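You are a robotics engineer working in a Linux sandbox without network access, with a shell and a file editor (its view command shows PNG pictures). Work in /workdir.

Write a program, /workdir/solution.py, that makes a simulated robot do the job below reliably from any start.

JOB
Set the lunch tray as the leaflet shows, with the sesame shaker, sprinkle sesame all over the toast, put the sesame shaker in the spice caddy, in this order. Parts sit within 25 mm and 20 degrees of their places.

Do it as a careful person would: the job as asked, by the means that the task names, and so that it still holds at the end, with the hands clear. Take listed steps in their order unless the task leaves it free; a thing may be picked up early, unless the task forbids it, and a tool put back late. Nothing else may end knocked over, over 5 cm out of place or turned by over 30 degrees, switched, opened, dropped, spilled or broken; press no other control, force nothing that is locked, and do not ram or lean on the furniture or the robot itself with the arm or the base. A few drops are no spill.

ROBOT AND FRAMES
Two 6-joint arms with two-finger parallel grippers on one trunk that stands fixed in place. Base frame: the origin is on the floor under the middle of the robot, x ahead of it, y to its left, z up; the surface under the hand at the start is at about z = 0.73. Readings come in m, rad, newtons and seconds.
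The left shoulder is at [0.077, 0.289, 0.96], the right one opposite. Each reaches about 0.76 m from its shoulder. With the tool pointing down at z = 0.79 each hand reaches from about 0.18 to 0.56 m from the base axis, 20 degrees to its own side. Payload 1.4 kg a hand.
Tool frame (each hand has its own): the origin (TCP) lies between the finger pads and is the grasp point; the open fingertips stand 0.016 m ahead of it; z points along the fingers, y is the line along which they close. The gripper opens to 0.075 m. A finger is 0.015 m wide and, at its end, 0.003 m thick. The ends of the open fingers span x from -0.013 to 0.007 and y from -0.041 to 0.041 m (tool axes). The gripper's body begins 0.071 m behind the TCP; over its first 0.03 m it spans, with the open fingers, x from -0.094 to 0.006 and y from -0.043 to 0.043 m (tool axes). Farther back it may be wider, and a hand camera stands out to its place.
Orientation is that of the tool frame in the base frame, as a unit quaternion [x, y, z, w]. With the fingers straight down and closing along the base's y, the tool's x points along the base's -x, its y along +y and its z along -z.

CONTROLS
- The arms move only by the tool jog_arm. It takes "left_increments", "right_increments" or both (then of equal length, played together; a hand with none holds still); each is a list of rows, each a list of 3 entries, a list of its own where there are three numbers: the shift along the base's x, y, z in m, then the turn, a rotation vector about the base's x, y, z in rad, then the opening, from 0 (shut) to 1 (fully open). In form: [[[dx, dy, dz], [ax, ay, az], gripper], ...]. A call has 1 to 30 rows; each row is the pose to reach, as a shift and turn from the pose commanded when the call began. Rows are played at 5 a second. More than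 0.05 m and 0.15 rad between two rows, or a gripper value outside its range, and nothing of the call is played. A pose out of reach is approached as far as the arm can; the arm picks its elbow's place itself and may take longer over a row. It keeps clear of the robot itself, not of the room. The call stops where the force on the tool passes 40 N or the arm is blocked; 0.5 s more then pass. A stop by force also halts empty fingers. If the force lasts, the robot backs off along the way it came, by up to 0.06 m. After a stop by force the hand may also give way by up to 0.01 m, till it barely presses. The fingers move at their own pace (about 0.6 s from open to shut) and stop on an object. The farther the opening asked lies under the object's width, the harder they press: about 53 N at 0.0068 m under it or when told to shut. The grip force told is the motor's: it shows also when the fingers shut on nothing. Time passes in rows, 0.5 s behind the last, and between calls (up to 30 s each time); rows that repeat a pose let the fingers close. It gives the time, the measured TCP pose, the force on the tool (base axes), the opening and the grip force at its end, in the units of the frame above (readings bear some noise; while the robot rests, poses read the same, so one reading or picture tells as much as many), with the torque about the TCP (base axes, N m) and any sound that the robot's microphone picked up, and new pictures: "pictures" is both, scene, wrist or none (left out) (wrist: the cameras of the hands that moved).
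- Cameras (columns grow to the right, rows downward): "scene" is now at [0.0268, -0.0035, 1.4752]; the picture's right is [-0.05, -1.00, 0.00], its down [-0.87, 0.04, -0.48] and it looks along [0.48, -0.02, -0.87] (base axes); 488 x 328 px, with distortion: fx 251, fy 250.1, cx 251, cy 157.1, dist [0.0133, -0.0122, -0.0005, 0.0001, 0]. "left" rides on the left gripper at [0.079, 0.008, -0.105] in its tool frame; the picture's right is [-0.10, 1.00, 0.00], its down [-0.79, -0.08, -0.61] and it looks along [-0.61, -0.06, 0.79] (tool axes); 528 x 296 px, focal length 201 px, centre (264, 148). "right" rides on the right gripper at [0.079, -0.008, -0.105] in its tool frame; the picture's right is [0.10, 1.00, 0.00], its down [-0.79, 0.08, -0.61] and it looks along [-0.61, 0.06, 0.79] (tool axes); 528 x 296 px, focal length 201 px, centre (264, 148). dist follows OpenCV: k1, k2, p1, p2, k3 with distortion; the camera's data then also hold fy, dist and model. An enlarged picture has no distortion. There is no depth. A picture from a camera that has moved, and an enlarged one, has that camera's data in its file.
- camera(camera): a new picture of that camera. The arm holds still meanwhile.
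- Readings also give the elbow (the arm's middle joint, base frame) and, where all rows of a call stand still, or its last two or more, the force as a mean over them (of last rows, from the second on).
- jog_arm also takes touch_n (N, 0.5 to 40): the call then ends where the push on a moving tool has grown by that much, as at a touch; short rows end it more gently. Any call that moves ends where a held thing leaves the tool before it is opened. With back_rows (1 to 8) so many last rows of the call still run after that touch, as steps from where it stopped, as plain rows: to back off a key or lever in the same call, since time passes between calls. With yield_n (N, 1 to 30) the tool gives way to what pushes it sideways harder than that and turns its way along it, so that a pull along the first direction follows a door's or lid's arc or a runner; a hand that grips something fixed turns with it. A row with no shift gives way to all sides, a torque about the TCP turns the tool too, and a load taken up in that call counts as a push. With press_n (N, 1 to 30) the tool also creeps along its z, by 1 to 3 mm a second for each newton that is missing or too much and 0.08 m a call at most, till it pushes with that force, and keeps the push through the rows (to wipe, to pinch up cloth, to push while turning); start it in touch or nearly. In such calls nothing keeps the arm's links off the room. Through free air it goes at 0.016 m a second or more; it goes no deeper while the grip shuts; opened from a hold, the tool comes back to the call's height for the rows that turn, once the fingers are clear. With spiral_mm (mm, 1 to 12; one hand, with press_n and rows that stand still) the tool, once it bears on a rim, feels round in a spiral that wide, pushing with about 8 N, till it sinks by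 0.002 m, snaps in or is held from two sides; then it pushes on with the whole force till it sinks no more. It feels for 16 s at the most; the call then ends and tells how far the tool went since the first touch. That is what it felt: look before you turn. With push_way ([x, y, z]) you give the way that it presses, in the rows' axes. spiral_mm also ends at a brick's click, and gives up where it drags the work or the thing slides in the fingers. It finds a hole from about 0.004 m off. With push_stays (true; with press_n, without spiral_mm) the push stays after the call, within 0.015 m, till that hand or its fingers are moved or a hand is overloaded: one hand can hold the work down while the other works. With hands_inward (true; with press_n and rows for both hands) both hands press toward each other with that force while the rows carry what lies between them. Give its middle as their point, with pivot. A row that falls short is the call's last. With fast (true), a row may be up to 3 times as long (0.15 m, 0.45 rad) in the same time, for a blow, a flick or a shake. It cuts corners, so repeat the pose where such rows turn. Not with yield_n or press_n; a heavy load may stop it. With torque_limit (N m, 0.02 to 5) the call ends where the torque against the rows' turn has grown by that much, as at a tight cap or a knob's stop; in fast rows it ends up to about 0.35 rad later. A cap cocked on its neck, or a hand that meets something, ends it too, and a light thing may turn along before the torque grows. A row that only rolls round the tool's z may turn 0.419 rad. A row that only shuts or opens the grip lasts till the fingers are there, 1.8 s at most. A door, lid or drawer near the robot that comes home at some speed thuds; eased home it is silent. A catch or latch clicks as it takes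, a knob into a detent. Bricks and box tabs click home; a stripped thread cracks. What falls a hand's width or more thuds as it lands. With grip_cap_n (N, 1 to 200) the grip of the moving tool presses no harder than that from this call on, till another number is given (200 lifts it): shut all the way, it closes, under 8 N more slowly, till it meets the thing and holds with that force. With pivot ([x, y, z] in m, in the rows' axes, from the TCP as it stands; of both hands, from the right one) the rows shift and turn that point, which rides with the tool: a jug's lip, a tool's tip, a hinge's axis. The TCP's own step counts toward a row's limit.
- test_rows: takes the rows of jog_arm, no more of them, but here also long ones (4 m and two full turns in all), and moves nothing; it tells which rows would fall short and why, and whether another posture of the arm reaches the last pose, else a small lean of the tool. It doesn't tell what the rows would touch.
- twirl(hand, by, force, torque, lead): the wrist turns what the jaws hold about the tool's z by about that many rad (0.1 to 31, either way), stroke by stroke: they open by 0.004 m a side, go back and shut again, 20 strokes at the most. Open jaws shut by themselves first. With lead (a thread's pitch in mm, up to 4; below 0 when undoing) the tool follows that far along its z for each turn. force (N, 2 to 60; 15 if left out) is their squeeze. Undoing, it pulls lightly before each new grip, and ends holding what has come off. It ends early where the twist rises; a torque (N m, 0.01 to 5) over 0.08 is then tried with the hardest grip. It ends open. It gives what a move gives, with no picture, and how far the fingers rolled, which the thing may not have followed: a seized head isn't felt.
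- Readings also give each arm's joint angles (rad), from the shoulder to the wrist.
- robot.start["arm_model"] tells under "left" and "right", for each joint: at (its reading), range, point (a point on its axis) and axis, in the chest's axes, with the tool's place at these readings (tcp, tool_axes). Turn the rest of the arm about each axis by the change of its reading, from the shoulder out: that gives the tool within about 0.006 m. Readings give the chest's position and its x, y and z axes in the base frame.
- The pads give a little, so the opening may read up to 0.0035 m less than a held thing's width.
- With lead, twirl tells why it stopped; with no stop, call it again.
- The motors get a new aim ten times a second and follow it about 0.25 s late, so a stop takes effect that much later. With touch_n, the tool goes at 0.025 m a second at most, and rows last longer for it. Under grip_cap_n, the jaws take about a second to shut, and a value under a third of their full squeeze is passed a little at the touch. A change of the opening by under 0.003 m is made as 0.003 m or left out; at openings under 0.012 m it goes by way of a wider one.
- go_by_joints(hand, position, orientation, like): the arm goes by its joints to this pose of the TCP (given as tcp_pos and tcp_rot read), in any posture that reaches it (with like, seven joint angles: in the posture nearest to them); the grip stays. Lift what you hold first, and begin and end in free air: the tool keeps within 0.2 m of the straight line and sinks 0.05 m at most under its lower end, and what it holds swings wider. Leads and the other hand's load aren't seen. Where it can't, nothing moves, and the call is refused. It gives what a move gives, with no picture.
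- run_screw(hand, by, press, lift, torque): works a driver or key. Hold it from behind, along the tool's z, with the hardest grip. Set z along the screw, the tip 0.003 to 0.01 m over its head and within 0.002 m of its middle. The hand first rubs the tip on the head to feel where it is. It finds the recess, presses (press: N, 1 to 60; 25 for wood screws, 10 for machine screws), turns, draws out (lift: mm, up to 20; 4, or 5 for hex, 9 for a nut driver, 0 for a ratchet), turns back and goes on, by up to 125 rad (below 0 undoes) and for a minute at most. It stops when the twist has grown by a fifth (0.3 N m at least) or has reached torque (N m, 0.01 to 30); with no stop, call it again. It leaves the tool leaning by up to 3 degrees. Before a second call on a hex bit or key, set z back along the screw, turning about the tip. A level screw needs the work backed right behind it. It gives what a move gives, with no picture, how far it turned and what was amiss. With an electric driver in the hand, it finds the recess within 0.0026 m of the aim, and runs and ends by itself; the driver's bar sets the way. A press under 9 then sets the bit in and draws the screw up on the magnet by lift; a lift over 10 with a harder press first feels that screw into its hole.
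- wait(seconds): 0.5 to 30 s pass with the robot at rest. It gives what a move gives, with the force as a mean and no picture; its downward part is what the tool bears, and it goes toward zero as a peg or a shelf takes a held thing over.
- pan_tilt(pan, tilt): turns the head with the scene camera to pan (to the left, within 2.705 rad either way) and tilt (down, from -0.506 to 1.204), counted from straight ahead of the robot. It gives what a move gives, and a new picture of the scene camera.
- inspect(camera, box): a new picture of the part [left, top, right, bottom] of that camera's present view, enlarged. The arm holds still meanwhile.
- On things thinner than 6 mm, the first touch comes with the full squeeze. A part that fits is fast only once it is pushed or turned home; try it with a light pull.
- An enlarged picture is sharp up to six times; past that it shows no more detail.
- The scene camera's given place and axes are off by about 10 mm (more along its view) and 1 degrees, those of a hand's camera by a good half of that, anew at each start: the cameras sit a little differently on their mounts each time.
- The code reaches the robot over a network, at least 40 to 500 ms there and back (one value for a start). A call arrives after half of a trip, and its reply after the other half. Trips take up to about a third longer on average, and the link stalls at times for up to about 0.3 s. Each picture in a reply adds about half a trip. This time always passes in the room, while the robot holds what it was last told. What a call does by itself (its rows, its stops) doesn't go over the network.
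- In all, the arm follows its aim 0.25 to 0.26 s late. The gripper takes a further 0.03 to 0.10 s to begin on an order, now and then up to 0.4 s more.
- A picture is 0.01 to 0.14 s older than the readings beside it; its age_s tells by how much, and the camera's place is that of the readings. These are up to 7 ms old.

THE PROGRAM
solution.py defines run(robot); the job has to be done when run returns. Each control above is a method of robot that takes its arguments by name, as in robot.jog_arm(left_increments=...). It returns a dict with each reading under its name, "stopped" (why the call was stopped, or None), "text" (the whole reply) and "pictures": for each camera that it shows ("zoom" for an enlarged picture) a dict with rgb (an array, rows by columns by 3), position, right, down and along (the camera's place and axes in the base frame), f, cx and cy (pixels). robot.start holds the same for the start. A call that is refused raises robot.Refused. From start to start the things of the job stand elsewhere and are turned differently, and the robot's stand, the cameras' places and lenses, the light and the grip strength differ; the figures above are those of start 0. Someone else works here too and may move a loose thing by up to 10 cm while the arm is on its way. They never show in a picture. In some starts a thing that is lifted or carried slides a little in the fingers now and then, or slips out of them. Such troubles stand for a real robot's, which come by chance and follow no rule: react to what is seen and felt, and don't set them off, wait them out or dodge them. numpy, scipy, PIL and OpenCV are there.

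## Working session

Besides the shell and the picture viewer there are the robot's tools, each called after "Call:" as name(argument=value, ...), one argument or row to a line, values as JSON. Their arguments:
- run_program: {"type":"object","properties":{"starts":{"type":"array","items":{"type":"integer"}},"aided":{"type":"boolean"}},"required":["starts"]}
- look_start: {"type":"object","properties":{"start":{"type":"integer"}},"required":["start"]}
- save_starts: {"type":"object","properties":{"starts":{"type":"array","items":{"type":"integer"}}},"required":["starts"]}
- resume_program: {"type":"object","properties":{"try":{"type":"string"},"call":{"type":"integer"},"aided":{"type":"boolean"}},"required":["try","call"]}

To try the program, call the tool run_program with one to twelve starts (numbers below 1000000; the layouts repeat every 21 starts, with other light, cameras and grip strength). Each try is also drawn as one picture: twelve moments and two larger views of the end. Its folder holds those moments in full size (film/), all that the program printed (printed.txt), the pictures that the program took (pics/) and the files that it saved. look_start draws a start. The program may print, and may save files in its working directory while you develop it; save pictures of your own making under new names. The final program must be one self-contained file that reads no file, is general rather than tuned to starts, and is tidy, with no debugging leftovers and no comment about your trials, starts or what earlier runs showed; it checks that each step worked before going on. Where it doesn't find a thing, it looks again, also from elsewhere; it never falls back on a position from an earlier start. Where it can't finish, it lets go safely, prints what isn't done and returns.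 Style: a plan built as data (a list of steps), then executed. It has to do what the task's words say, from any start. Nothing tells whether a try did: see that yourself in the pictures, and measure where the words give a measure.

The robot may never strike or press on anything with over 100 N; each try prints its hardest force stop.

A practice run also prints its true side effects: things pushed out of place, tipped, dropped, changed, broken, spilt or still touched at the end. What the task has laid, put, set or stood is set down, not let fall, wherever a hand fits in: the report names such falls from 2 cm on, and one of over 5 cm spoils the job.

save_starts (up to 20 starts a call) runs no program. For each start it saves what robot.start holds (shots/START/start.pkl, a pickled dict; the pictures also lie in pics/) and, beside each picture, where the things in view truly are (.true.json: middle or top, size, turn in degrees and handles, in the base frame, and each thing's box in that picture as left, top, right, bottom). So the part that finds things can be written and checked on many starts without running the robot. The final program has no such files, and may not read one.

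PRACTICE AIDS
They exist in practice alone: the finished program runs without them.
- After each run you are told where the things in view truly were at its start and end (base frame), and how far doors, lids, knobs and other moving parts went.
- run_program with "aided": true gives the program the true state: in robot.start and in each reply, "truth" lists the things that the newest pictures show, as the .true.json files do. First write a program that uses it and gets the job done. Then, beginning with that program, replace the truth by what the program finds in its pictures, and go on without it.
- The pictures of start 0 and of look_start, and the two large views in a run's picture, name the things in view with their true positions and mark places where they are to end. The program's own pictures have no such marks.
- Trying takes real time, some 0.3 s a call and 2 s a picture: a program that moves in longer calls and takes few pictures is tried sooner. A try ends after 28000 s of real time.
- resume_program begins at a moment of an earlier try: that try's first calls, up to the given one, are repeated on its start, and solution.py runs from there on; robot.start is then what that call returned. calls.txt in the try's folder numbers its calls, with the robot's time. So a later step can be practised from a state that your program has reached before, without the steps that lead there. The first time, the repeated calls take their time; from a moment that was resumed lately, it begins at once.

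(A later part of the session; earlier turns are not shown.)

```bash
cd /workdir; cat src/f_plan.py
```

```text
# ---------------------------------------------------------------- keeping clear

SAFE_HEIGHT = TABLE + 0.15
PAD_X = -0.001


def finger_points(width):
    levels = [0.016, 0.006, -0.004, -0.017, -0.03, -0.043, -0.056, -0.075]
    x0, x1, thick = (np.interp(np.negative(levels), -FINGER[:, 0], column) for column in FINGER.T[1:])
    return np.array([[x, side * (width / 2 + t), z] for z, a, b, t in zip(levels, x0, x1, thick)
                     for x in np.linspace(a, b, int((b - a) / 0.018) + 2) for side in (-1, 1)])


def hand_balls(arm, q):
    """Centres and radii of balls round the gripper's body, its camera, the wrist and the forearm."""
    tools, joints, axes = arm.links(q)
    body = grid([-0.078, -0.055, -0.031, -0.008], [-0.028, 0.0, 0.028], [-0.088])
    stalk = [[0.025, 0, -0.112], [0.05, 0, -0.112], [0.087, 0.008 * SIDE[arm.hand], -0.115], [-0.044, 0, -0.125]]
    motor = SIDE[arm.hand] * axes[:, 4]
    links = np.stack([joints[:, 4], joints[:, 4] + 0.04 * motor, joints[:, 4] + 0.07 * motor, joints[:, 3],
                      0.7 * joints[:, 3] + 0.3 * joints[:, 2]], 1)
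    radii = np.r_[[0.023] * len(body), 0.018, 0.018, 0.027, 0.042, 0.046, 0.044, 0.042, 0.056, 0.05]
    return np.concatenate([apply(tools, np.vstack([body, stalk])), links], 1), radii


def thing_points(name):
    """Points round the foot and the top of a thing, in its own frame."""
    if name in HULLS:
        return HULLS[name]
    rings = [oblong(s.half_x, s.half_y, s.corner, z, s.x) for s in SOLIDS[name] for z in (0.0, s.top)]
    return np.unique(np.vstack(rings).round(4), axis=0)


def offsets(points, poses, near):
    """For each solid: which of the points are near it, how far they are beside it, and how far above it."""
    for name, pose in poses.items():
        local = (points - pose[:3, 3]).astype(np.float32) @ pose[:3, :3].astype(np.float32)
        for s in SOLIDS[name]:
            x, y, above = abs(local[:, 0] - s.x) - s.half_x, abs(local[:, 1] - s.y) - s.half_y, local[:, 2] - s.top
            which = np.flatnonzero((x < near) & (y < near) & (above < near))
            x, y = x[which] + s.corner, y[which] + s.corner
            beside = np.hypot(np.maximum(x, 0), np.maximum(y, 0)) + np.minimum(np.maximum(x, y), 0) - s.corner
            yield which, abs(beside + s.wall / 2) - s.wall / 2 if s.wall else beside, above[which]


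def clearance(points, poses, radii=0.0, most=0.03):
    """The least distance between each set of balls (sets x balls x 3) and the table or any thing."""
    flat = points.reshape(-1, 3)
    distance = flat[:, 2] - TABLE
    for which, beside, above in offsets(flat, poses, most + np.max(radii)):
        distance[which] = np.minimum(distance[which], np.maximum(beside, above))
    return np.minimum((distance.reshape(points.shape[:-1]) - radii).min(-1), most)


def rise_needed(points, poses, radii=0.0, margin=0.012, slide=0.0):
    """How far each set of balls has to rise to pass over everything with a margin, and over things after a slide."""
    flat, room = points.reshape(-1, 3), np.broadcast_to(radii, points.shape[:-1]).ravel() + margin
    rise, height = TABLE + room - flat[:, 2], np.maximum(room, slide)
    for which, beside, above in offsets(flat, poses, room.max() + 0.05):
        rise[which] = np.maximum(rise[which], np.where(beside < room[which], height[which] - above, -1.0))
    return rise.reshape(points.shape[:-1]).max(-1)


def thing_rise(name, things, poses, margin=0.012, slide=0.0):
    """How far each pose of a thing has to rise to be clear. It may stand right at the robot, so that gets no margin."""
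    poses = dict(poses, robot=shifted(poses["robot"], [-margin - 0.008, 0.0, 0.0]))
    return rise_needed(apply(things, thing_points(name)), poses, margin=margin, slide=slide)


def hand_clearance(arm, q, width, poses, touching=None):
    """The hand's clearance at these joint angles; only its fingers may come to the thing that it is touching."""
    others = {name: pose for name, pose in poses.items() if name != touching}
    points = finger_points(width)
    fingers = apply(arm.tool_at(q), points) + np.outer(0.006 * ramp(points[:, 2], -0.03, 0.0), UP)
    centres, radii = hand_balls(arm, q)
    return np.minimum(clearance(fingers, others), clearance(centres, poses, radii))


def lift_needed(arm, name, grip, things, poses, margin=0.012, guess=0.04, slide=0.0):
    """How far each pose of a held thing has to rise, at a guess by that much, till it and the hand are clear."""
    centres, radii = hand_balls(arm, arm.joints(shifted(things, guess * UP) @ grip)[0])
    return np.max([thing_rise(name, things, poses, margin, slide),
                   rise_needed(apply(things @ grip, finger_points(HOLDS[name].width)), poses, margin=margin),
                   rise_needed(centres - guess * UP, poses, radii, margin - 0.002)], 0)


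# ---------------------------------------------------------------- routes

def way_back(tools):
    """The shift that draws each hand back and raises it by 1."""
    way = UP - 2 * tools[..., :3, 2] * (tools[..., 2:3, 2] < -0.3)
    return way / way[..., 2:]


def raised(arm, q, height=SAFE_HEIGHT, inward=0.0):
    """Joint angles with the hand drawn back till all of it is over that height, as far as the joints allow."""
    tool = arm.tool_at(q)
    centres, radii = hand_balls(arm, q[None])
    rise = max(height - min(tool[2, 3] - 0.02, (centres[0, :, 2] - radii).min()), 0.0)
    out = unit((tool[:3, 3] - shoulder(arm.hand)) * [1, 1, 0])
    q = arm.joints(shifted(tool, rise * way_back(tool) - inward * out))[0]
    return np.clip(q, JOINT_LOW + [0.1, 0.1, 0.5, 0.1, 0.1, 0.1], JOINT_HIGH - 0.1)


def route(arm, goal, poses, width):
    """Stops that take the empty hand up, across and down to the goal's joint angles without touching anything.

    A hand that starts too near to something only has to get no nearer.
    """
    best = (np.inf, None)
    for extra, pull_first, pull_last in product((0.0, 0.05), (0.0, 0.08, 0.2), (0.0, 0.08, 0.2)):
        first = [raised(arm, arm.q, SAFE_HEIGHT + extra * (k > 0), pull_first * (k > 0)) for k in range(2)]
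        last = [raised(arm, goal, SAFE_HEIGHT + extra * (k < 1), pull_last * (k < 1)) for k in range(2)]
        stops = [arm.q, *first, *last, goal]
        room = hand_clearance(arm, joint_line(*stops[1:-1]), width, poses)
        cost = abs(np.diff(stops, axis=0)).max(1).sum() - 200 * room.min() - 50 * room.mean()
        if np.all(room > np.minimum(np.maximum.accumulate(room) - 0.002, 0.004)) and cost < best[0]:
            best = (cost, stops)
        if room.min() >= 0.03:
            break
    if best[1] is None:
        raise Trouble("no clear way for the hand")
    return best[1]


def vantage(arm, point, views, poses):
    """Joint angles from which the hand's camera looks down on a point, from a side that other views lack."""
    headings, tilts, rolls = grid(np.arange(12) * np.pi / 6, [0.0, 0.25, 0.5, 0.75], np.arange(8) * np.pi / 4).T
    tools = frame(point, about(2, headings) @ about(1, tilts) @ about(2, rolls) @ DOWN) @ frame([-0.008, 0.0, -0.13])
    q, room = arm.joints(tools)
    sights = unit((tools @ arm.mount)[:, :3, 3] - point)
    likeness = np.max([sights @ unit(view.pose[:3, 3] - point) for view in views], 0) + 2 * ramp(sights[:, 2], 0.85, 0.0)
    costs = np.where((room > 2 * SPARE) & (hand_clearance(arm, q, OPENING, poses) >= 0.025), likeness, np.inf)
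    if np.isinf(costs.min()):
        raise Trouble("no place to look from")
    return q[np.argmin(costs)]


def carry_route(arm, name, grip, start, goal, poses):
    """Joint angles that carry an upright thing from over start to over goal as low as the things between allow.

    Returns the cost, the joint angles and the heights over start and goal; None where there is no such way.
    """
    t = np.linspace(0, 1, 41)
    chord = goal[:3, 3] - start[:3, 3]
    side = np.cross(UP, chord) / (np.linalg.norm(chord[:2]) + 1e-6)
    spin = wrap(yaw_of(goal) - yaw_of(start))
    ways = [(0.0, 0.0)] + [(size * sign, size * sign * skew) for size in (0.05, 0.1, 0.17) for sign in (-1, 1)
                           for skew in (0.0, -0.6, 0.6)]
    best = None
    for angle, (bow, skew) in product((spin, spin - 2 * np.pi * np.sign(spin)), ways):
        bulge = bow * np.sin(np.pi * t) + skew * np.sin(2 * np.pi * t)
        things = frame(start[:3, 3] + np.outer(t, chord) + np.outer(bulge, side), about(2, yaw_of(start) + t * angle))
        things[:, 2, 3] = TABLE
        if arm.joints(shifted(things, 0.04 * UP) @ grip)[1].min() < -0.1:
            continue
        rise = lift_needed(arm, name, grip, things, poses, slide=HOLDS[name].slide)
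        rise[[0, -1]] = np.maximum(rise[[0, -1]], np.array([start[2, 3], goal[2, 3]]) - TABLE + 0.012)
        length = np.linalg.norm(np.diff(things[:, :3, 3], axis=0), axis=1).sum() + 0.1 * abs(angle)
        rise = np.max(rise - 0.5 * np.maximum(abs(t[:, None] - t) * length - 0.02, 0), 1)
        q, room = arm.joints(shifted(things, np.outer(rise, UP)) @ grip)
        cost = 0.25 * length + 3 * rise.max() + 3 * rise.mean() + max(0.15 - room.min(), 0)
        if room.min() > SPARE / 2 and abs(np.diff(q, axis=0)).max() < 0.4 and (best is None or cost < best[0]):
            best = (cost, q, TABLE + rise[[0, -1]])
    return best


def swing_lift(arm, name, grip, things, poses, slide, *options):
    """How far the poses of a thing that is being tipped have to rise, even if it slides that far toward its foot."""
    return np.maximum(lift_needed(arm, name, grip, things, poses, *options),
                      thing_rise(name, things @ frame(-slide * UP), poses, 0.004))


def swing_route(arm, name, grip, start, goal, poses, slide):
    """Joint angles that tip a held thing from one posture to another, clear of all else; None if there are none."""
    things = arm.tool_at(np.linspace(start, goal, 25)) @ inverse(grip)
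    rise = np.maximum(swing_lift(arm, name, grip, things, poses, slide, 0.016, 0.0), 0)
    rise = np.max(rise - 0.008 * np.maximum(abs(np.arange(25)[:, None] - np.arange(25)) - 1, 0), 1)
    q, room = arm.joints(shifted(things, np.outer(rise, UP)) @ grip)
    tilts = tilt_of(things)
    return joint_line(start, *q, goal) if room.min() > 0 and tilts.max() < tilts[[0, -1]].max() + 0.05 else None


# ---------------------------------------------------------------- grips

ASKEW = 0.2  # a held thing that is tilted by more has to be righted before it is carried
TILTS = np.radians([0, 12, -12, 24, -24, 33, -33, 41, -41, 47, -47, 52, -52, 56, -56])


def grips_for(name):
    """Tool poses in the thing's frame, and what each costs for not being square to it."""
    hold, grips, costs = HOLDS[name], [], []
    for point, lean, tilt, flip in product(hold.points, hold.leans, TILTS, (0.0, np.pi)):
        square = about(0, lean - hold.flare)
        rotation = square @ about(1, tilt) @ about(2, flip) @ DOWN
        lowest = max(((square.T @ rotation) @ [x, 0, FINGER[0, 0]])[2] for x in FINGER[0, 1:3])
        centre = ((square.T @ rotation) @ [PAD_X, 0, FINGER[0, 0]])[2]
        reach = hold.depth + (centre - lowest) * (hold.depth < 0.005)
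        tip = point + reach * (square @ -UP if hold.flare or hold.depth < 0.005 else rotation[:, 2])
        grips.append(frame(tip - rotation @ [PAD_X, 0, FINGER[0, 0]], rotation))
        costs.append(0.5 * tilt ** 2 + 2 * abs(lean) + 10 * np.linalg.norm(np.subtract(point, hold.points[0])))
    return np.array(grips), np.array(costs)


def spins_of(name):
    return frame(rotation=about(2, np.arange(HOLDS[name].spins) * 2 * np.pi / HOLDS[name].spins))


def standoff(name, thing, tools):
    """The tool poses drawn back from a grip till the fingertips are clear over the thing."""
    rise = thing[2, 3] + SOLIDS[name][0].top + 0.035 - tools[..., 2, 3]
    way = np.cross(tools[..., :3, 1], np.cross(UP, tools[..., :3, 1])) if HOLDS[name].width < 0.015 else way_back(tools)
    return shifted(tools, way * (rise / way[..., 2])[..., None])


def release_width(name):
    return min(max(HOLDS[name].width + 0.009, 0.013), HOLDS[name].opening)


def release_pose(name, thing, grips):
    """The tool poses that hold a thing at its place, or as little over it as keeps the fingertips off the floor."""
    lowest = apply(grips, finger_points(release_width(name)))[..., 2].min(-1)
    return shifted(thing @ grips, np.maximum(-lowest, 0)[..., None] * UP)


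def grip_costs(arm, name, thing, tools, width, poses, spare=SPARE):
    """What it costs to come down to each tool pose at a thing, by the room to joint limits and to other things."""
    shape, tools = tools.shape[:-2], tools.reshape(-1, 4, 4)
    (q, room), (q_over, room_over) = arm.joints(tools), arm.joints(standoff(name, thing, tools))
    room = np.minimum(room, room_over)
    costs, able = np.full(len(tools), np.inf), np.flatnonzero(room > spare)
    if len(able):
        poses = dict(poses, **{name: thing})
        free = np.minimum(*[hand_clearance(arm, joints[able], width, poses, name) for joints in (q, q_over)])
        costs[able] = np.where(free > 0.1 * spare - 0.003, 3 * ramp(free, 0.014, 0.0) ** 2 + 2 * ramp(room[able], 0.3, 0.0) ** 2, np.inf)
    return costs.reshape(shape)


def cocked(name, rotation):
    """The turn of a thing about its grip point that shutting fingers give it when they come askew by that much."""
    point = frame(HOLDS[name].points[0])
    return point @ frame(rotation=turn(rotation)) @ inverse(point)


def righted(arm, name, grip, pose, poses, source=None, slide=0.0):
    """An upright pose near that of a held thing, clear of all else, with the way there; None if there is none.

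    Where an upright pose is given as a source, the thing can be carried from that one to it.
    """
    start, level = arm.joints(pose @ grip)[0], upright(pose)
    level[2, 3] = TABLE
    shifts = grid(*[np.linspace(-0.16, 0.16, 9)] * 2, [0.0])
    things = (shifted(level, shifts)[:, None] @ frame(rotation=about(2, np.linspace(-2.8, 2.8, 15)))).reshape(-1, 4, 4)
    things = shifted(things, np.outer(swing_lift(arm, name, grip, things, poses, slide), UP))
    q, room = arm.joints(things @ grip)
    costs = abs(q - start).max(1) + 10 * things[:, 2, 3] + np.where(room > 2 * SPARE, ramp(room, 0.3, 0.0), np.inf)
    if source is not None:
        costs += 0.3 * abs(q - arm.joints(source @ grip)[0]).sum(1)
    for k in ever_sparser(costs):
        way = swing_route(arm, name, grip, start, q[k], poses, slide)
        if way is not None and (source is None or carry_route(arm, name, grip, source, things[k], poses)):
            return things[k], way
    return None


def ever_sparser(costs, count=16):
    """The flat indices of the lowest finite cost and of ever more widely spaced higher ones."""
    ranks = np.arange(count) ** 2
    return np.argsort(costs, None)[ranks[ranks < np.isfinite(costs).sum()]]


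class Choice(NamedTuple):
    """How to take a thing: the tool's pose in its frame, and how the thing turns as the fingers shut."""
    cost: float
    arm: Arm
    grip: np.ndarray
    cock: np.ndarray


def choose_grip(arms, name, start, goal, poses, further=None):
    """The cheapest way to both take the thing at start and set it at goal; None if there is none.

    further(arm, grip) is what a grip costs for the work between the two. A goal of None only asks for lifting it.
    """
    grips, costs = grips_for(name)
    spins, options = spins_of(name), []
    standing = {other: pose for other, pose in poses.items() if other != name}
    others = without(poses, name)
    yaws, end = np.arange(len(spins)) * 2 * np.pi / len(spins), start if goal is None else goal
    turning = 0.15 * abs(wrap(yaw_of(end) - yaw_of(start) + yaws - yaws[:, None]))
    for arm, askew in product(arms, HOLDS[name].askew):
        cock = spins @ cocked(name, askew) @ inverse(spins)
        take = grip_costs(arm, name, start, start @ (cock @ spins)[:, None] @ grips, HOLDS[name].opening, standing)
        leave = 0.0 if goal is None else grip_costs(
            arm, name, goal, release_pose(name, goal, spins[:, None] @ grips), release_width(name), others)
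        total = take[:, None] + leave + turning[..., None] + costs + 20 * np.linalg.norm(askew)
        for g in np.flatnonzero(np.isfinite(total).any((0, 1))) if further else []:
            total[..., g] += further(arm, grips[g])
        for i, j, g in zip(*np.unravel_index(ever_sparser(total), total.shape)):
            options.append((Choice(total[i, j, g], arm, spins[i] @ grips[g], cock[i]), end @ spins[j] @ inverse(spins[i])))
    for choice, end in sorted(options, key=lambda option: option[0].cost):
        lifted = (start @ choice.cock,)
        if tilt_of(start @ choice.cock) > ASKEW:
            lifted = righted(choice.arm, name, choice.grip, start @ choice.cock, others)
        if lifted and goal is None:
            return choice
        way = lifted and carry_route(choice.arm, name, choice.grip, upright(lifted[0]), end, others)
        if way:
            return choice._replace(cost=choice.cost + way[0])
    return None


def free_spots(name, poses, top):
    """Points of the table and the tray where a thing can stand well clear of all else."""
    spots = grid(np.arange(0.24, 0.62, 0.02), np.arange(-0.56, 0.50, 0.02), [TABLE])
    spots[:, 2] = [floor_under(spot, poses) for spot in spots]
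    radius = np.linalg.norm(thing_points(name)[:, :2], axis=1).max() + 0.016
    foot = lathe(*[(r, 0.003) for r in np.linspace(0, radius, 8)])[::3]
    inland = on_table(top, spots[:, None] + circle(radius + 0.002, 0.0, 12)).all(1)
    return spots[inland & (clearance(spots[:, None] + foot, without(poses, name)) > 0.002)]


def floor_under(point, poses):
    """The height of what a thing with its middle at that point stands on."""
    for name in ("caddy", "tray"):
        floor = SOLIDS[name][0]
        if name in poses and np.all(abs(apply(inverse(poses[name]), point)[:2]) < floor[:2]):
            return TABLE + floor.top
    return TABLE


def spread_out(spots, count, spacing=0.05):
    """The first spots of a list that keep some distance from each other."""
    chosen = []
    for spot in spots:
        if len(chosen) < count and all(np.linalg.norm(spot - other) > spacing for other in chosen):
            chosen.append(spot)
    return chosen


def choose_relay(arms, name, goal, poses, top, further=None):
    """A free pose that one grip can bring the thing to, and another from there to its goal; None if there is none."""
    start, options = poses[name], []
    spots, near = free_spots(name, poses, top), (start if goal is None else goal)[:2, 3]
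    spots = spots[np.argsort(np.linalg.norm(spots[:, :2] - (near + [0.36, -0.1]) / 2, axis=1))]
    turns = np.arange(8) * np.pi / 4 if goal is None else [0.0, 0.5, -0.5] if SHAPES[name].period else [0.0]
    for spot, turned in product(spread_out(spots, 40), turns):
        pose = frame(spot, about(2, yaw_of(start) + turned))
        second = choose_grip(arms, name, pose, goal, dict(without(poses, name), **{name: pose}), further)
        first = second and choose_grip(arms, name, start, pose, poses)
        if first:
            options.append((first.cost + second.cost, pose))
        if len(options) == 5:
            break
    return min(options, key=itemgetter(0))[1] if options else None


def in_the_way(arms, name, goal, poses):
    """What can be lifted and leaves no room to take the named thing, or to set it at its goal; None if nothing does."""
    start = poses[name]
    goal = goal if choose_grip(arms, name, start, None, poses) else None
    near = (start if goal is None else goal)[:2, 3]
    others = set(without(poses, name)) & {"bowl", "salad", "milk", "mandarin", "jelly", "spoon"}
    for other in sorted(others, key=lambda other: np.linalg.norm(poses[other][:2, 3] - near))[:3]:
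        frees = choose_grip(arms, name, start, goal, without(poses, other))
        if frees and choose_grip(arms, other, poses[other], None, poses):
            return other
    return None


def sight_cost(arm, grip):
    """What a grip on the straw costs for the view that the hand's camera has of its tip."""
    camera = grip @ arm.mount
    tip = inverse(camera)[:3, 3]
    slant = np.linalg.norm(camera[:2, 3]) / camera[2, 3]
    return slant ** 2 if 0 < slant < 2.2 and -0.68 < tip[1] / tip[2] < -0.2 else np.inf


# ---------------------------------------------------------------- tipping the shaker

# Seeds pour out from a tip of about 125 degrees on. Short of that, each shake brings out a pinch of them.
DRY_TIP, FIRST_TIP, AMPLE_TIP, MOST_TIP = np.radians([102, 117, 127, 136])
MOUTH = np.array([0.0, 0.0, 0.086])
SHAKE = frame([0.0, 0.0, 0.06])
LEAD = np.array([0.02, 0.0, 0.0])
TOAST_SPOTS = np.array([(0.035 * x, 0.032 * y, 0.02) for x, y in (
    (1, 1), (-1, 1), (-1, -1), (1, -1), (0, 1), (0, -1), (1, 0), (-1, 0), (0, 0))])


def tipped(toast, spots, tips, heading, spin):
    """The shaker's poses that strew seeds on each of the toast's spots, tipped by each of the tips.

    It tips toward heading and is turned by spin about its own axis; for columns of these there are rows of poses.
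    """
    rotations = about(2, heading) @ about(1, tips) @ about(2, spin)
    mouths = apply(toast, spots) - about(2, heading) @ LEAD
    return frame(mouths - rotations @ MOUTH, rotations)


def cleared(arm, grip, shakers, poses):
    """The shaker's poses raised till it and the hand are clear of everything, at both ends of a shake."""
    flat, others = shakers.reshape(-1, 4, 4), without(poses, "shaker")
    rise = np.maximum(*[lift_needed(arm, "shaker", grip, flat @ stroke, others, margin, 0.08)
                        for stroke, margin in ((frame(), 0.018), (SHAKE, 0.01))])
    return shifted(flat, np.outer(rise, UP)).reshape(shakers.shape)


def choose_pour(arm, grip, poses, tip=AMPLE_TIP):
    """The cheapest way to tip the shaker that far over the toast: its cost, and its heading and spin."""
    ways = np.array(list(product(np.arange(36) * np.pi / 18, repeat=2)))
    spots = np.tile(TOAST_SPOTS[:4], (2, 1))
    shakers = tipped(poses["toast"], spots, np.repeat([tip, DRY_TIP], 4), ways[:, :1], ways[:, 1:])
    q, room = arm.joints(shifted(shakers, 0.08 * UP) @ grip)
    able = (room.min(1) > 0) & (np.ptp(q, axis=1).max(1) < 1.3)
    if not able.any():
        return np.inf, None
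    shakers = cleared(arm, grip, shakers[able], poses)
    room = arm.joints(np.hstack([shakers, shakers[:, :4] @ SHAKE]) @ grip)[1].min(1)
    fall = apply(shakers[:, :4], [MOUTH])[..., 0, 2] - apply(poses["toast"], spots[:4])[:, 2]
    costs = np.where((room > SPARE) & (fall.max(1) < 0.13), 40 * fall.mean(1) + 2 * ramp(room, 0.3, 0.0) ** 2, np.inf)
    return costs.min(), ways[able][np.argmin(costs)]


def farthest_pour(arm, poses, wish):
    """The way to tip the held shaker as nearly as far as wished, and how far that is."""
    for tip in np.arange(min(wish, MOST_TIP), DRY_TIP, -np.radians(1)):
        cost, way = choose_pour(arm, arm.grip, poses, tip)
        if np.isfinite(cost):
            return way, tip
    return None, 0.0
```

```bash
cd /workdir; cat src/a_base.py src/b_things.py
```

```text
"""Sets a school lunch tray as its leaflet shows, sprinkles sesame on the toast, stows the shaker."""
from itertools import chain as concatenated
from itertools import product
from operator import itemgetter
from typing import Callable, NamedTuple

import cv2
import numpy as np
from scipy.linalg import block_diag
from scipy.optimize import differential_evolution, least_squares
from scipy.spatial.transform import Rotation

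# ---------------------------------------------------------------- geometry

TABLE = 0.73
TABLE_LOW, TABLE_HIGH = np.array([0.15, -0.74]), np.array([0.88, 0.62])
UP = np.array([0.0, 0.0, 1.0])
DOWN = np.diag([-1.0, 1.0, -1.0])
SIDE = {"left": 1.0, "right": -1.0}


class Trouble(Exception):
    """Something isn't as expected; the step has to start again from a fresh look."""


class Slip(Trouble):
    """The thing that is named has left the fingers."""

    def __str__(self):
        return f"the {self.args[0]} slipped out of the fingers"


def turn(vector):
    return Rotation.from_rotvec(vector).as_matrix()


def rotvec(matrix):
    return Rotation.from_matrix(matrix).as_rotvec()


def about(axis, angle):
    """Rotation matrices about the x (0), y (1) or z (2) axis, for one angle or an array of them."""
    angle = np.asarray(angle, float)
    m = np.zeros(angle.shape + (3, 3))
    i, j = (axis + 1) % 3, (axis + 2) % 3
    m[..., axis, axis] = 1.0
    m[..., i, i] = m[..., j, j] = np.cos(angle)
    m[..., j, i] = np.sin(angle)
    m[..., i, j] = -np.sin(angle)
    return m


def frame(position=(0.0, 0.0, 0.0), rotation=np.eye(3)):
    """Homogeneous transforms, for one pose or arrays of them."""
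    position, rotation = np.asarray(position, float), np.asarray(rotation, float)
    m = np.zeros(np.broadcast_shapes(position.shape[:-1], rotation.shape[:-2]) + (4, 4))
    m[..., :3, :3], m[..., :3, 3], m[..., 3, 3] = rotation, position, 1.0
    return m


def inverse(pose):
    back = np.swapaxes(pose[..., :3, :3], -1, -2)
    return frame(-(back @ pose[..., :3, 3:])[..., 0], back)


def apply(pose, points):
    return np.asarray(points) @ np.swapaxes(pose[..., :3, :3], -1, -2) + (
        pose[..., None, :3, 3] if pose.ndim > 2 else pose[:3, 3])


def shifted(pose, vector):
    return frame(pose[..., :3, 3] + vector, pose[..., :3, :3])


def nudged(pose, twist):
    """The pose shifted by twist[:3] and turned about its own origin by twist[3:] (base axes)."""
    return frame(pose[:3, 3] + twist[:3], turn(twist[3:]) @ pose[:3, :3])


def gap(start, end):
    """The twist that nudges start onto end."""
    return np.r_[end[:3, 3] - start[:3, 3], rotvec(end[:3, :3] @ start[:3, :3].T)]


def yaw_of(pose):
    return np.arctan2(pose[1, 0], pose[0, 0])


def tilt_of(pose):
    return np.arccos(np.clip(pose[..., 2, 2], -1, 1))


def upright(pose):
    """The pose turned the shortest way till its z is vertical."""
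    axis = np.cross(pose[:3, 2], UP)
    return nudged(pose, np.r_[0, 0, 0, axis * tilt_of(pose) / max(np.linalg.norm(axis), 1e-9)])


def looseness(shift, rise, tilt, spin, lever=(0.0, 0.0, 0.0)):
    """The covariance of a pose that may shift, and turn about a point at that lever from its origin."""
    carry = np.eye(6)
    carry[:3, 3:] = np.cross(np.eye(3), lever)
    return carry @ np.diag(np.maximum([shift, shift, rise, tilt, tilt, spin], 1e-5) ** 2) @ carry.T


def wrap(angle, period=2 * np.pi):
    return (angle + period / 2) % period - period / 2


def unit(vector):
    return vector / np.linalg.norm(vector, axis=-1, keepdims=True)


def ramp(value, low, high):
    return np.clip((value - low) / (high - low), 0.0, 1.0)


def circle(radius, z, count=72, x=0.0):
    a = np.arange(count) * 2 * np.pi / count
    return np.c_[x + radius * np.cos(a), radius * np.sin(a), np.full(count, z)]


def lathe(*profile):
    return np.vstack([circle(radius, z) for radius, z in profile])


def oblong(half_x, half_y, corner, z, x=0.0):
    """Points round a rectangle with rounded corners."""
    a = np.linspace(0, np.pi / 2, 7)
    arc = np.c_[half_x - corner + corner * np.cos(a), half_y - corner + corner * np.sin(a)]
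    t = np.linspace(0, 1, 6, endpoint=False)
    quarter = np.vstack([arc, np.c_[t * (half_x - corner), np.full(6, half_y)],
                         np.c_[np.full(6, half_x), t * (half_y - corner)]])
    flat = np.vstack([quarter * sign for sign in ((1, 1), (-1, 1), (-1, -1), (1, -1))])
    return np.c_[flat[:, 0] + x, flat[:, 1], np.full(len(flat), z)]


def grid(xs, ys, zs):
    return np.stack(np.meshgrid(xs, ys, zs), -1).reshape(-1, 3).astype(float)


# ---------------------------------------------------------------- the things

TRAY_FLOOR = 0.004
CADDY_FLOOR = 0.005
HANDLE_X = -0.020
MILK_TOP = 0.072
HOLE_RADIUS = 0.00375
STRAW_RADIUS = 0.0028
SEAT = 0.003


class Shape:
    """What a thing looks like, in its own frame (origin under its middle).

    outlines: (colour, points) whose convex hull is seen as an edge of that colour.
    probes:   (colour, weight, points at one height) that tell it from everything else.
    period:   the turn after which it looks the same; None for round things.
    body:     points round all of it, where its outlines leave something out.
    """

    def __init__(self, outlines, probes, period=None, needs=0.5, hides=True, body=None):
        self.outlines, self.probes, self.period, self.needs, self.hides = outlines, probes, period, needs, hides
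        self.points = np.vstack([points for _, points in outlines]) if body is None else body


def disc(radius, z):
    return lathe(*[(r, z) for r in np.linspace(0.2, 1, 5) * radius])


def line(x0, x1, y, z):
    return grid(np.linspace(x0, x1, 40), np.atleast_1d(y), [z])


def carton(top):
    return np.vstack([oblong(0.027, 0.027, 0.001, z) for z in (0.0, top)])


BOTTLE = lathe((0.021, 0.0), (0.021, 0.053), (0.0118, 0.078), (0.0118, 0.086))
COLLAR = lathe((0.0118, 0.078), (0.0118, 0.086))
CUP = lathe((0.026, 0.0335), (0.018, 0.0))
TUBE = lathe((STRAW_RADIUS, 0.0), (STRAW_RADIUS, 0.125))

SHAPES = {
    "tray": Shape(
        [("yellow", np.vstack([oblong(0.180, 0.140, 0.028, 0.016), oblong(0.178, 0.138, 0.026, 0.0)]))],
        [("yellow", 1.0, oblong(0.174, 0.134, 0.02, 0.016)), ("yellow", -1.0, oblong(0.190, 0.150, 0.03, 0.016))],
        np.pi, needs=0.4, hides=False),
    "leaflet": Shape(
        [("pale", np.vstack([grid([-0.21, 0.21], [0.0], [0.0]), grid([-0.21, 0.21], [0.12], [0.265])]))],
        [("pale", 0.5, line(-0.2, 0.2, 0.008, 0.0)), ("pale", -0.5, line(-0.2, 0.2, -0.008, 0.0)),
         ("pale", 0.5, grid([-0.203, 0.203], [0.02], [0.044])), ("pale", -0.5, grid([-0.218, 0.218], [0.02], [0.044]))],
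        2 * np.pi),
    "plate": Shape(
        [("pale", lathe((0.094, 0.020), (0.0933, 0.017)))],
        [("pale", 1.0, circle(0.090, 0.020)), ("pale", -1.0, circle(0.104, 0.012))], needs=0.45),
    "toast": Shape(
        [("crumb", oblong(0.061, 0.056, 0.012, 0.020))],
        [("pale", -1.0, oblong(0.056, 0.051, 0.008, 0.020)), ("pale", 1.0, oblong(0.067, 0.062, 0.040, 0.018))],
        np.pi, needs=0.3, hides=False),
    "bowl": Shape(
        [("pale", lathe((0.056, 0.057), (0.049, 0.020), (0.032, 0.0)))],
        [("pale", 0.5, circle(0.054, 0.057)), ("red", 0.5, disc(0.036, 0.042)), ("pale", -0.5, circle(0.066, 0.05))]),
    "salad": Shape(
        [("pale", lathe((0.044, 0.035), (0.0345, 0.005)))],
        [("pale", 1.0, circle(0.041, 0.035)), ("pale", -0.8, circle(0.053, 0.03)), ("red", -1.0, disc(0.03, 0.035)),
         ("blue", -3.0, disc(0.035, 0.035))]),
    "milk": Shape(
        [("carton", carton(MILK_TOP)), ("blue", circle(0.008, 0.072))],
        [("blue", 0.6, circle(0.006, 0.072)), ("blue", -2.0, lathe((0.012, 0.072), (0.018, 0.072))),
         ("pale", 0.2, circle(0.014, 0.072)), ("pale", 0.3, oblong(0.024, 0.024, 0.001, 0.072)),
         ("pale", -0.3, oblong(0.031, 0.031, 0.001, 0.072))],
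        np.pi / 2),
    "mandarin": Shape(
        [("orange", lathe((0.012, 0.039), (0.0205, 0.0353), (0.0246, 0.0295), (0.027, 0.020), (0.0246, 0.0105),
                          (0.0205, 0.0047), (0.012, 0.0)))],
        [("orange", 1.0, lathe((0.015, 0.022), (0.021, 0.022))), ("orange", -1.0, circle(0.036, 0.022))]),
    "jelly": Shape(
        [("cup", CUP), ("purple", circle(0.0085, 0.0335))],
        [("purple", 0.4, disc(0.006, 0.034)), ("pale", 0.3, circle(0.013, 0.034)), ("purple", -0.3, circle(0.013, 0.034)),
         ("purple", 0.3, circle(0.0195, 0.034))]),
    "spoon": Shape(
        [("green", np.vstack([oblong(0.0545, 0.006, 0.004, z, HANDLE_X) for z in (0.001, 0.007)])),
         ("pale", circle(0.016, 0.007) * [1.25, 1, 1] + [0.0555, 0, 0])],
        [("green", 0.7, line(-0.07, 0.03, 0.0, 0.005)), ("green", -0.7, line(-0.07, 0.03, [-0.014, 0.014], 0.005)),
         ("pale", 0.3, disc(0.012, 0.005) + [0.056, 0, 0])],
        2 * np.pi, hides=False),
    "straw": Shape(
        [("red", TUBE)],
        [probe for z in (0.036, 0.046, 0.07, 0.09, 0.112, 0.121)
         for probe in (("red", 1 / 6, circle(0.0005, z)), ("red", -1 / 6, circle(0.011, z)))]
        + [("red", -0.2, circle(0.0005, z)) for z in (0.012, 0.022, 0.132, 0.14)],
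        needs=0.4),
    "shaker": Shape(
        [("collar", COLLAR)],
        [("moss", 1.0, circle(0.0108, 0.082)), ("moss", -1.2, circle(0.019, 0.084)), ("moss", -0.7, circle(0.003, 0.085))],
        needs=0.35, body=BOTTLE),
    "caddy": Shape(
        [("walnut", np.vstack([oblong(0.050, 0.040, 0.006, z) for z in (0.0, 0.021)]))],
        [("walnut", 0.8, oblong(0.046, 0.036, 0.006, 0.012)), ("walnut", 0.2, oblong(0.030, 0.022, 0.006, 0.012)),
         ("walnut", -1.0, oblong(0.058, 0.048, 0.010, 0.012))],
        np.pi, needs=0.4),
}


class Solid(NamedTuple):
    """An upright prism with rounded corners, in its thing's frame; with a wall, only its rim."""
    half_x: float
    half_y: float
    corner: float
    top: float
    wall: float = 0.0
    x: float = 0.0
    y: float = 0.0


def cylinder(radius, top):
    return [Solid(radius, radius, radius, top)]


SOLIDS = {
    "tray": [Solid(0.180, 0.140, 0.028, TRAY_FLOOR), Solid(0.180, 0.140, 0.028, 0.016, wall=0.007)],
    "leaflet": [Solid(0.215, 0.1, 0.0, 0.09 * (k + 1), y=0.095 + 0.02 * k) for k in range(3)],
    "plate": cylinder(0.094, 0.020),
    "toast": [Solid(0.063, 0.060, 0.012, 0.022)],
    "bowl": cylinder(0.056, 0.057),
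    "salad": cylinder(0.044, 0.036),
    "milk": [Solid(0.027, 0.027, 0.001, 0.072)],
    "mandarin": cylinder(0.027, 0.040),
    "jelly": cylinder(0.026, 0.034),
    "spoon": [Solid(0.0755, 0.007, 0.004, 0.008), Solid(0.020, 0.016, 0.016, 0.008, x=0.0555)],
    "rest": [Solid(0.006, 0.016, 0.0, 0.005, x=x) for x in (-0.040, 0.025)],
    "straw": cylinder(0.007, 0.125),
    "holder": cylinder(0.028, 0.030),
    "shaker": cylinder(0.021, 0.086),
    "caddy": [Solid(0.050, 0.040, 0.008, CADDY_FLOOR), Solid(0.050, 0.040, 0.008, 0.022, wall=0.006)],
    "robot": [Solid(0.16, 0.44, 0.0, 0.13)],
}


HULLS = {
    "straw": grid([0.0], [0.0], [0.0, 0.03, 0.06]),
    "shaker": np.vstack([circle(0.021, 0.0, 8), circle(0.021, 0.058, 8), circle(0.012, 0.086, 4)]),
}


class Hold(NamedTuple):
    """How a thing is gripped: at one of some points of its own frame, with the fingers closing along its y."""
    points: list
    depth: float            # how far the fingertips reach past that point
    width: float
    opening: float
    force: float
    spins: int              # the turns about its axis that leave it the same
    flare: float = 0.0      # how far the gripped wall leans outward
    leans: tuple = (0.0,)   # how far the fingers may lean against the gripped faces
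    askew: tuple = ((0, 0, 0),)  # turns by which the open fingers may miss the faces; shutting, they turn the thing
    speed: float = 0.03     # metres per row while it is carried
    sag: float = 0.08       # how far it may have tipped in the fingers since it was last seen
    slide: float = 0.012    # how much lower it may come to hang and still be held
    frail: bool = False     # whether the first touch of a shutting grip would crush it


HOLDS = {
    "tray": Hold([(x, 0.1375, 0.016) for x in np.array([0, -1, 1, -2, 2, -3, 3]) * 0.015], 0.008, 0.004, 0.018, 200, 2,
                 flare=0.12),
    "plate": Hold([(0, 0.0925, 0.020)], 0.012, 0.003, 0.020, 200, 36, flare=0.3, speed=0.02),
    "bowl": Hold([(0, 0.0545, 0.057)], 0.013, 0.003, 0.020, 200, 24, flare=0.19, speed=0.016),
    "salad": Hold([(0, 0.0415, 0.035)], 0.012, 0.003, 0.019, 200, 24, flare=0.3, speed=0.02,
                  askew=tuple((-lean, 0, 0) for lean in (0.0, 0.45, 0.6, 0.68, 0.75, 0.82))),
    "milk": Hold([(0, 0, 0.050)], 0.014, 0.054, 0.075, 8, 4, slide=0.034,
                 askew=((0, 0, 0), (0, 0, 0.22), (0, 0, -0.22))),
    "mandarin": Hold([(0, 0, 0.021)], 0.011, 0.054, 0.072, 6, 24, slide=0.018),
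    "jelly": Hold([(0, 0, 0.032)], 0.013, 0.052, 0.070, 6, 24, slide=0.018),
    "spoon": Hold([(x, 0, 0.004) for x in (-0.005, -0.018, -0.060)], 0.004, 0.012, 0.026, 25, 1, slide=0.024,
                  leans=tuple(np.linspace(-0.72, 0.72, 13))),
    "straw": Hold([(0, 0, 0.108), (0, 0, 0.094)], 0.012, 0.006, 0.026, 200, 24, slide=0.028, frail=True),
    "shaker": Hold([(0, 0, 0.052)], 0.014, 0.042, 0.066, 200, 24, sag=0.01, slide=0.034),
}


class Fall(NamedTuple):
    """A tall thing that may topple. Lying, it is handled as a thing of its own, whose x runs to the top."""
    radius: float
    length: float
    looks: list  # (colour, what a pixel counts without and with it, points whose convex hull shows it)
    grips: list  # where it may be taken, from its foot

    @property
    def lying(self):
        return frame([-self.length / 2, 0, self.radius], about(1, np.pi / 2))


FALLS = {
    "milk": Fall(0.027, MILK_TOP, [("carton", (-0.7, 1.0), carton(MILK_TOP)), ("blue", (-0.1, 0.7), carton(0.02))],
                 [0.046, 0.036, 0.026]),
    "straw": Fall(0.003, 0.125, [("red", (-0.4, 1.0), TUBE)], [0.078, 0.072, 0.066, 0.098, 0.115]),
    "jelly": Fall(0.022, 0.034, [("cup", (-0.7, 1.0), CUP), ("pale", (-0.05, 0.7), circle(0.026, 0.0335))], [0.031]),
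    "shaker": Fall(0.021, 0.086, [("glass", (-0.7, 1.0), BOTTLE), ("moss", (-0.2, 1.5), COLLAR)],
                   [0.050, 0.038, 0.026, 0.014]),
}


def fallen(name):
    return "fallen " + name


def describe_fallen(name, fall):
    half, radius, hold = fall.length / 2, fall.radius, HOLDS[name]
    SHAPES[fallen(name)] = Shape([(colour, apply(fall.lying, points)) for colour, _, points in fall.looks], [],
                                 2 * np.pi, hides=False)
    SOLIDS[fallen(name)] = [Solid(half, radius, radius / 3, 2 * radius)]
    hold = hold._replace(points=[(x - half, 0, radius * height) for x in fall.grips for height in (1.0, 1.3)],
                         opening=min(hold.opening, hold.width + 0.018), spins=1, leans=(0.0, 0.3, -0.3), sag=0.05)
    if name == "straw":
        hold = hold._replace(points=hold.points[::2], depth=0.0045, opening=0.018, spins=2, leans=(0.0,))
    HOLDS[fallen(name)] = hold


for item in FALLS.items():
    describe_fallen(*item)


def riders(name, poses):
    """What lies on the named thing or sticks in it."""
    return [rider for rider, carrier, within in (("toast", "plate", 0.05), ("straw", "milk", 0.028)) if carrier == name
            and rider in poses and name in poses and np.linalg.norm((poses[rider] - poses[name])[:2, 3]) < within]


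def without(poses, name):
    """All things but one and its riders."""
    return {other: pose for other, pose in poses.items() if other not in (name, *riders(name, poses))}
```

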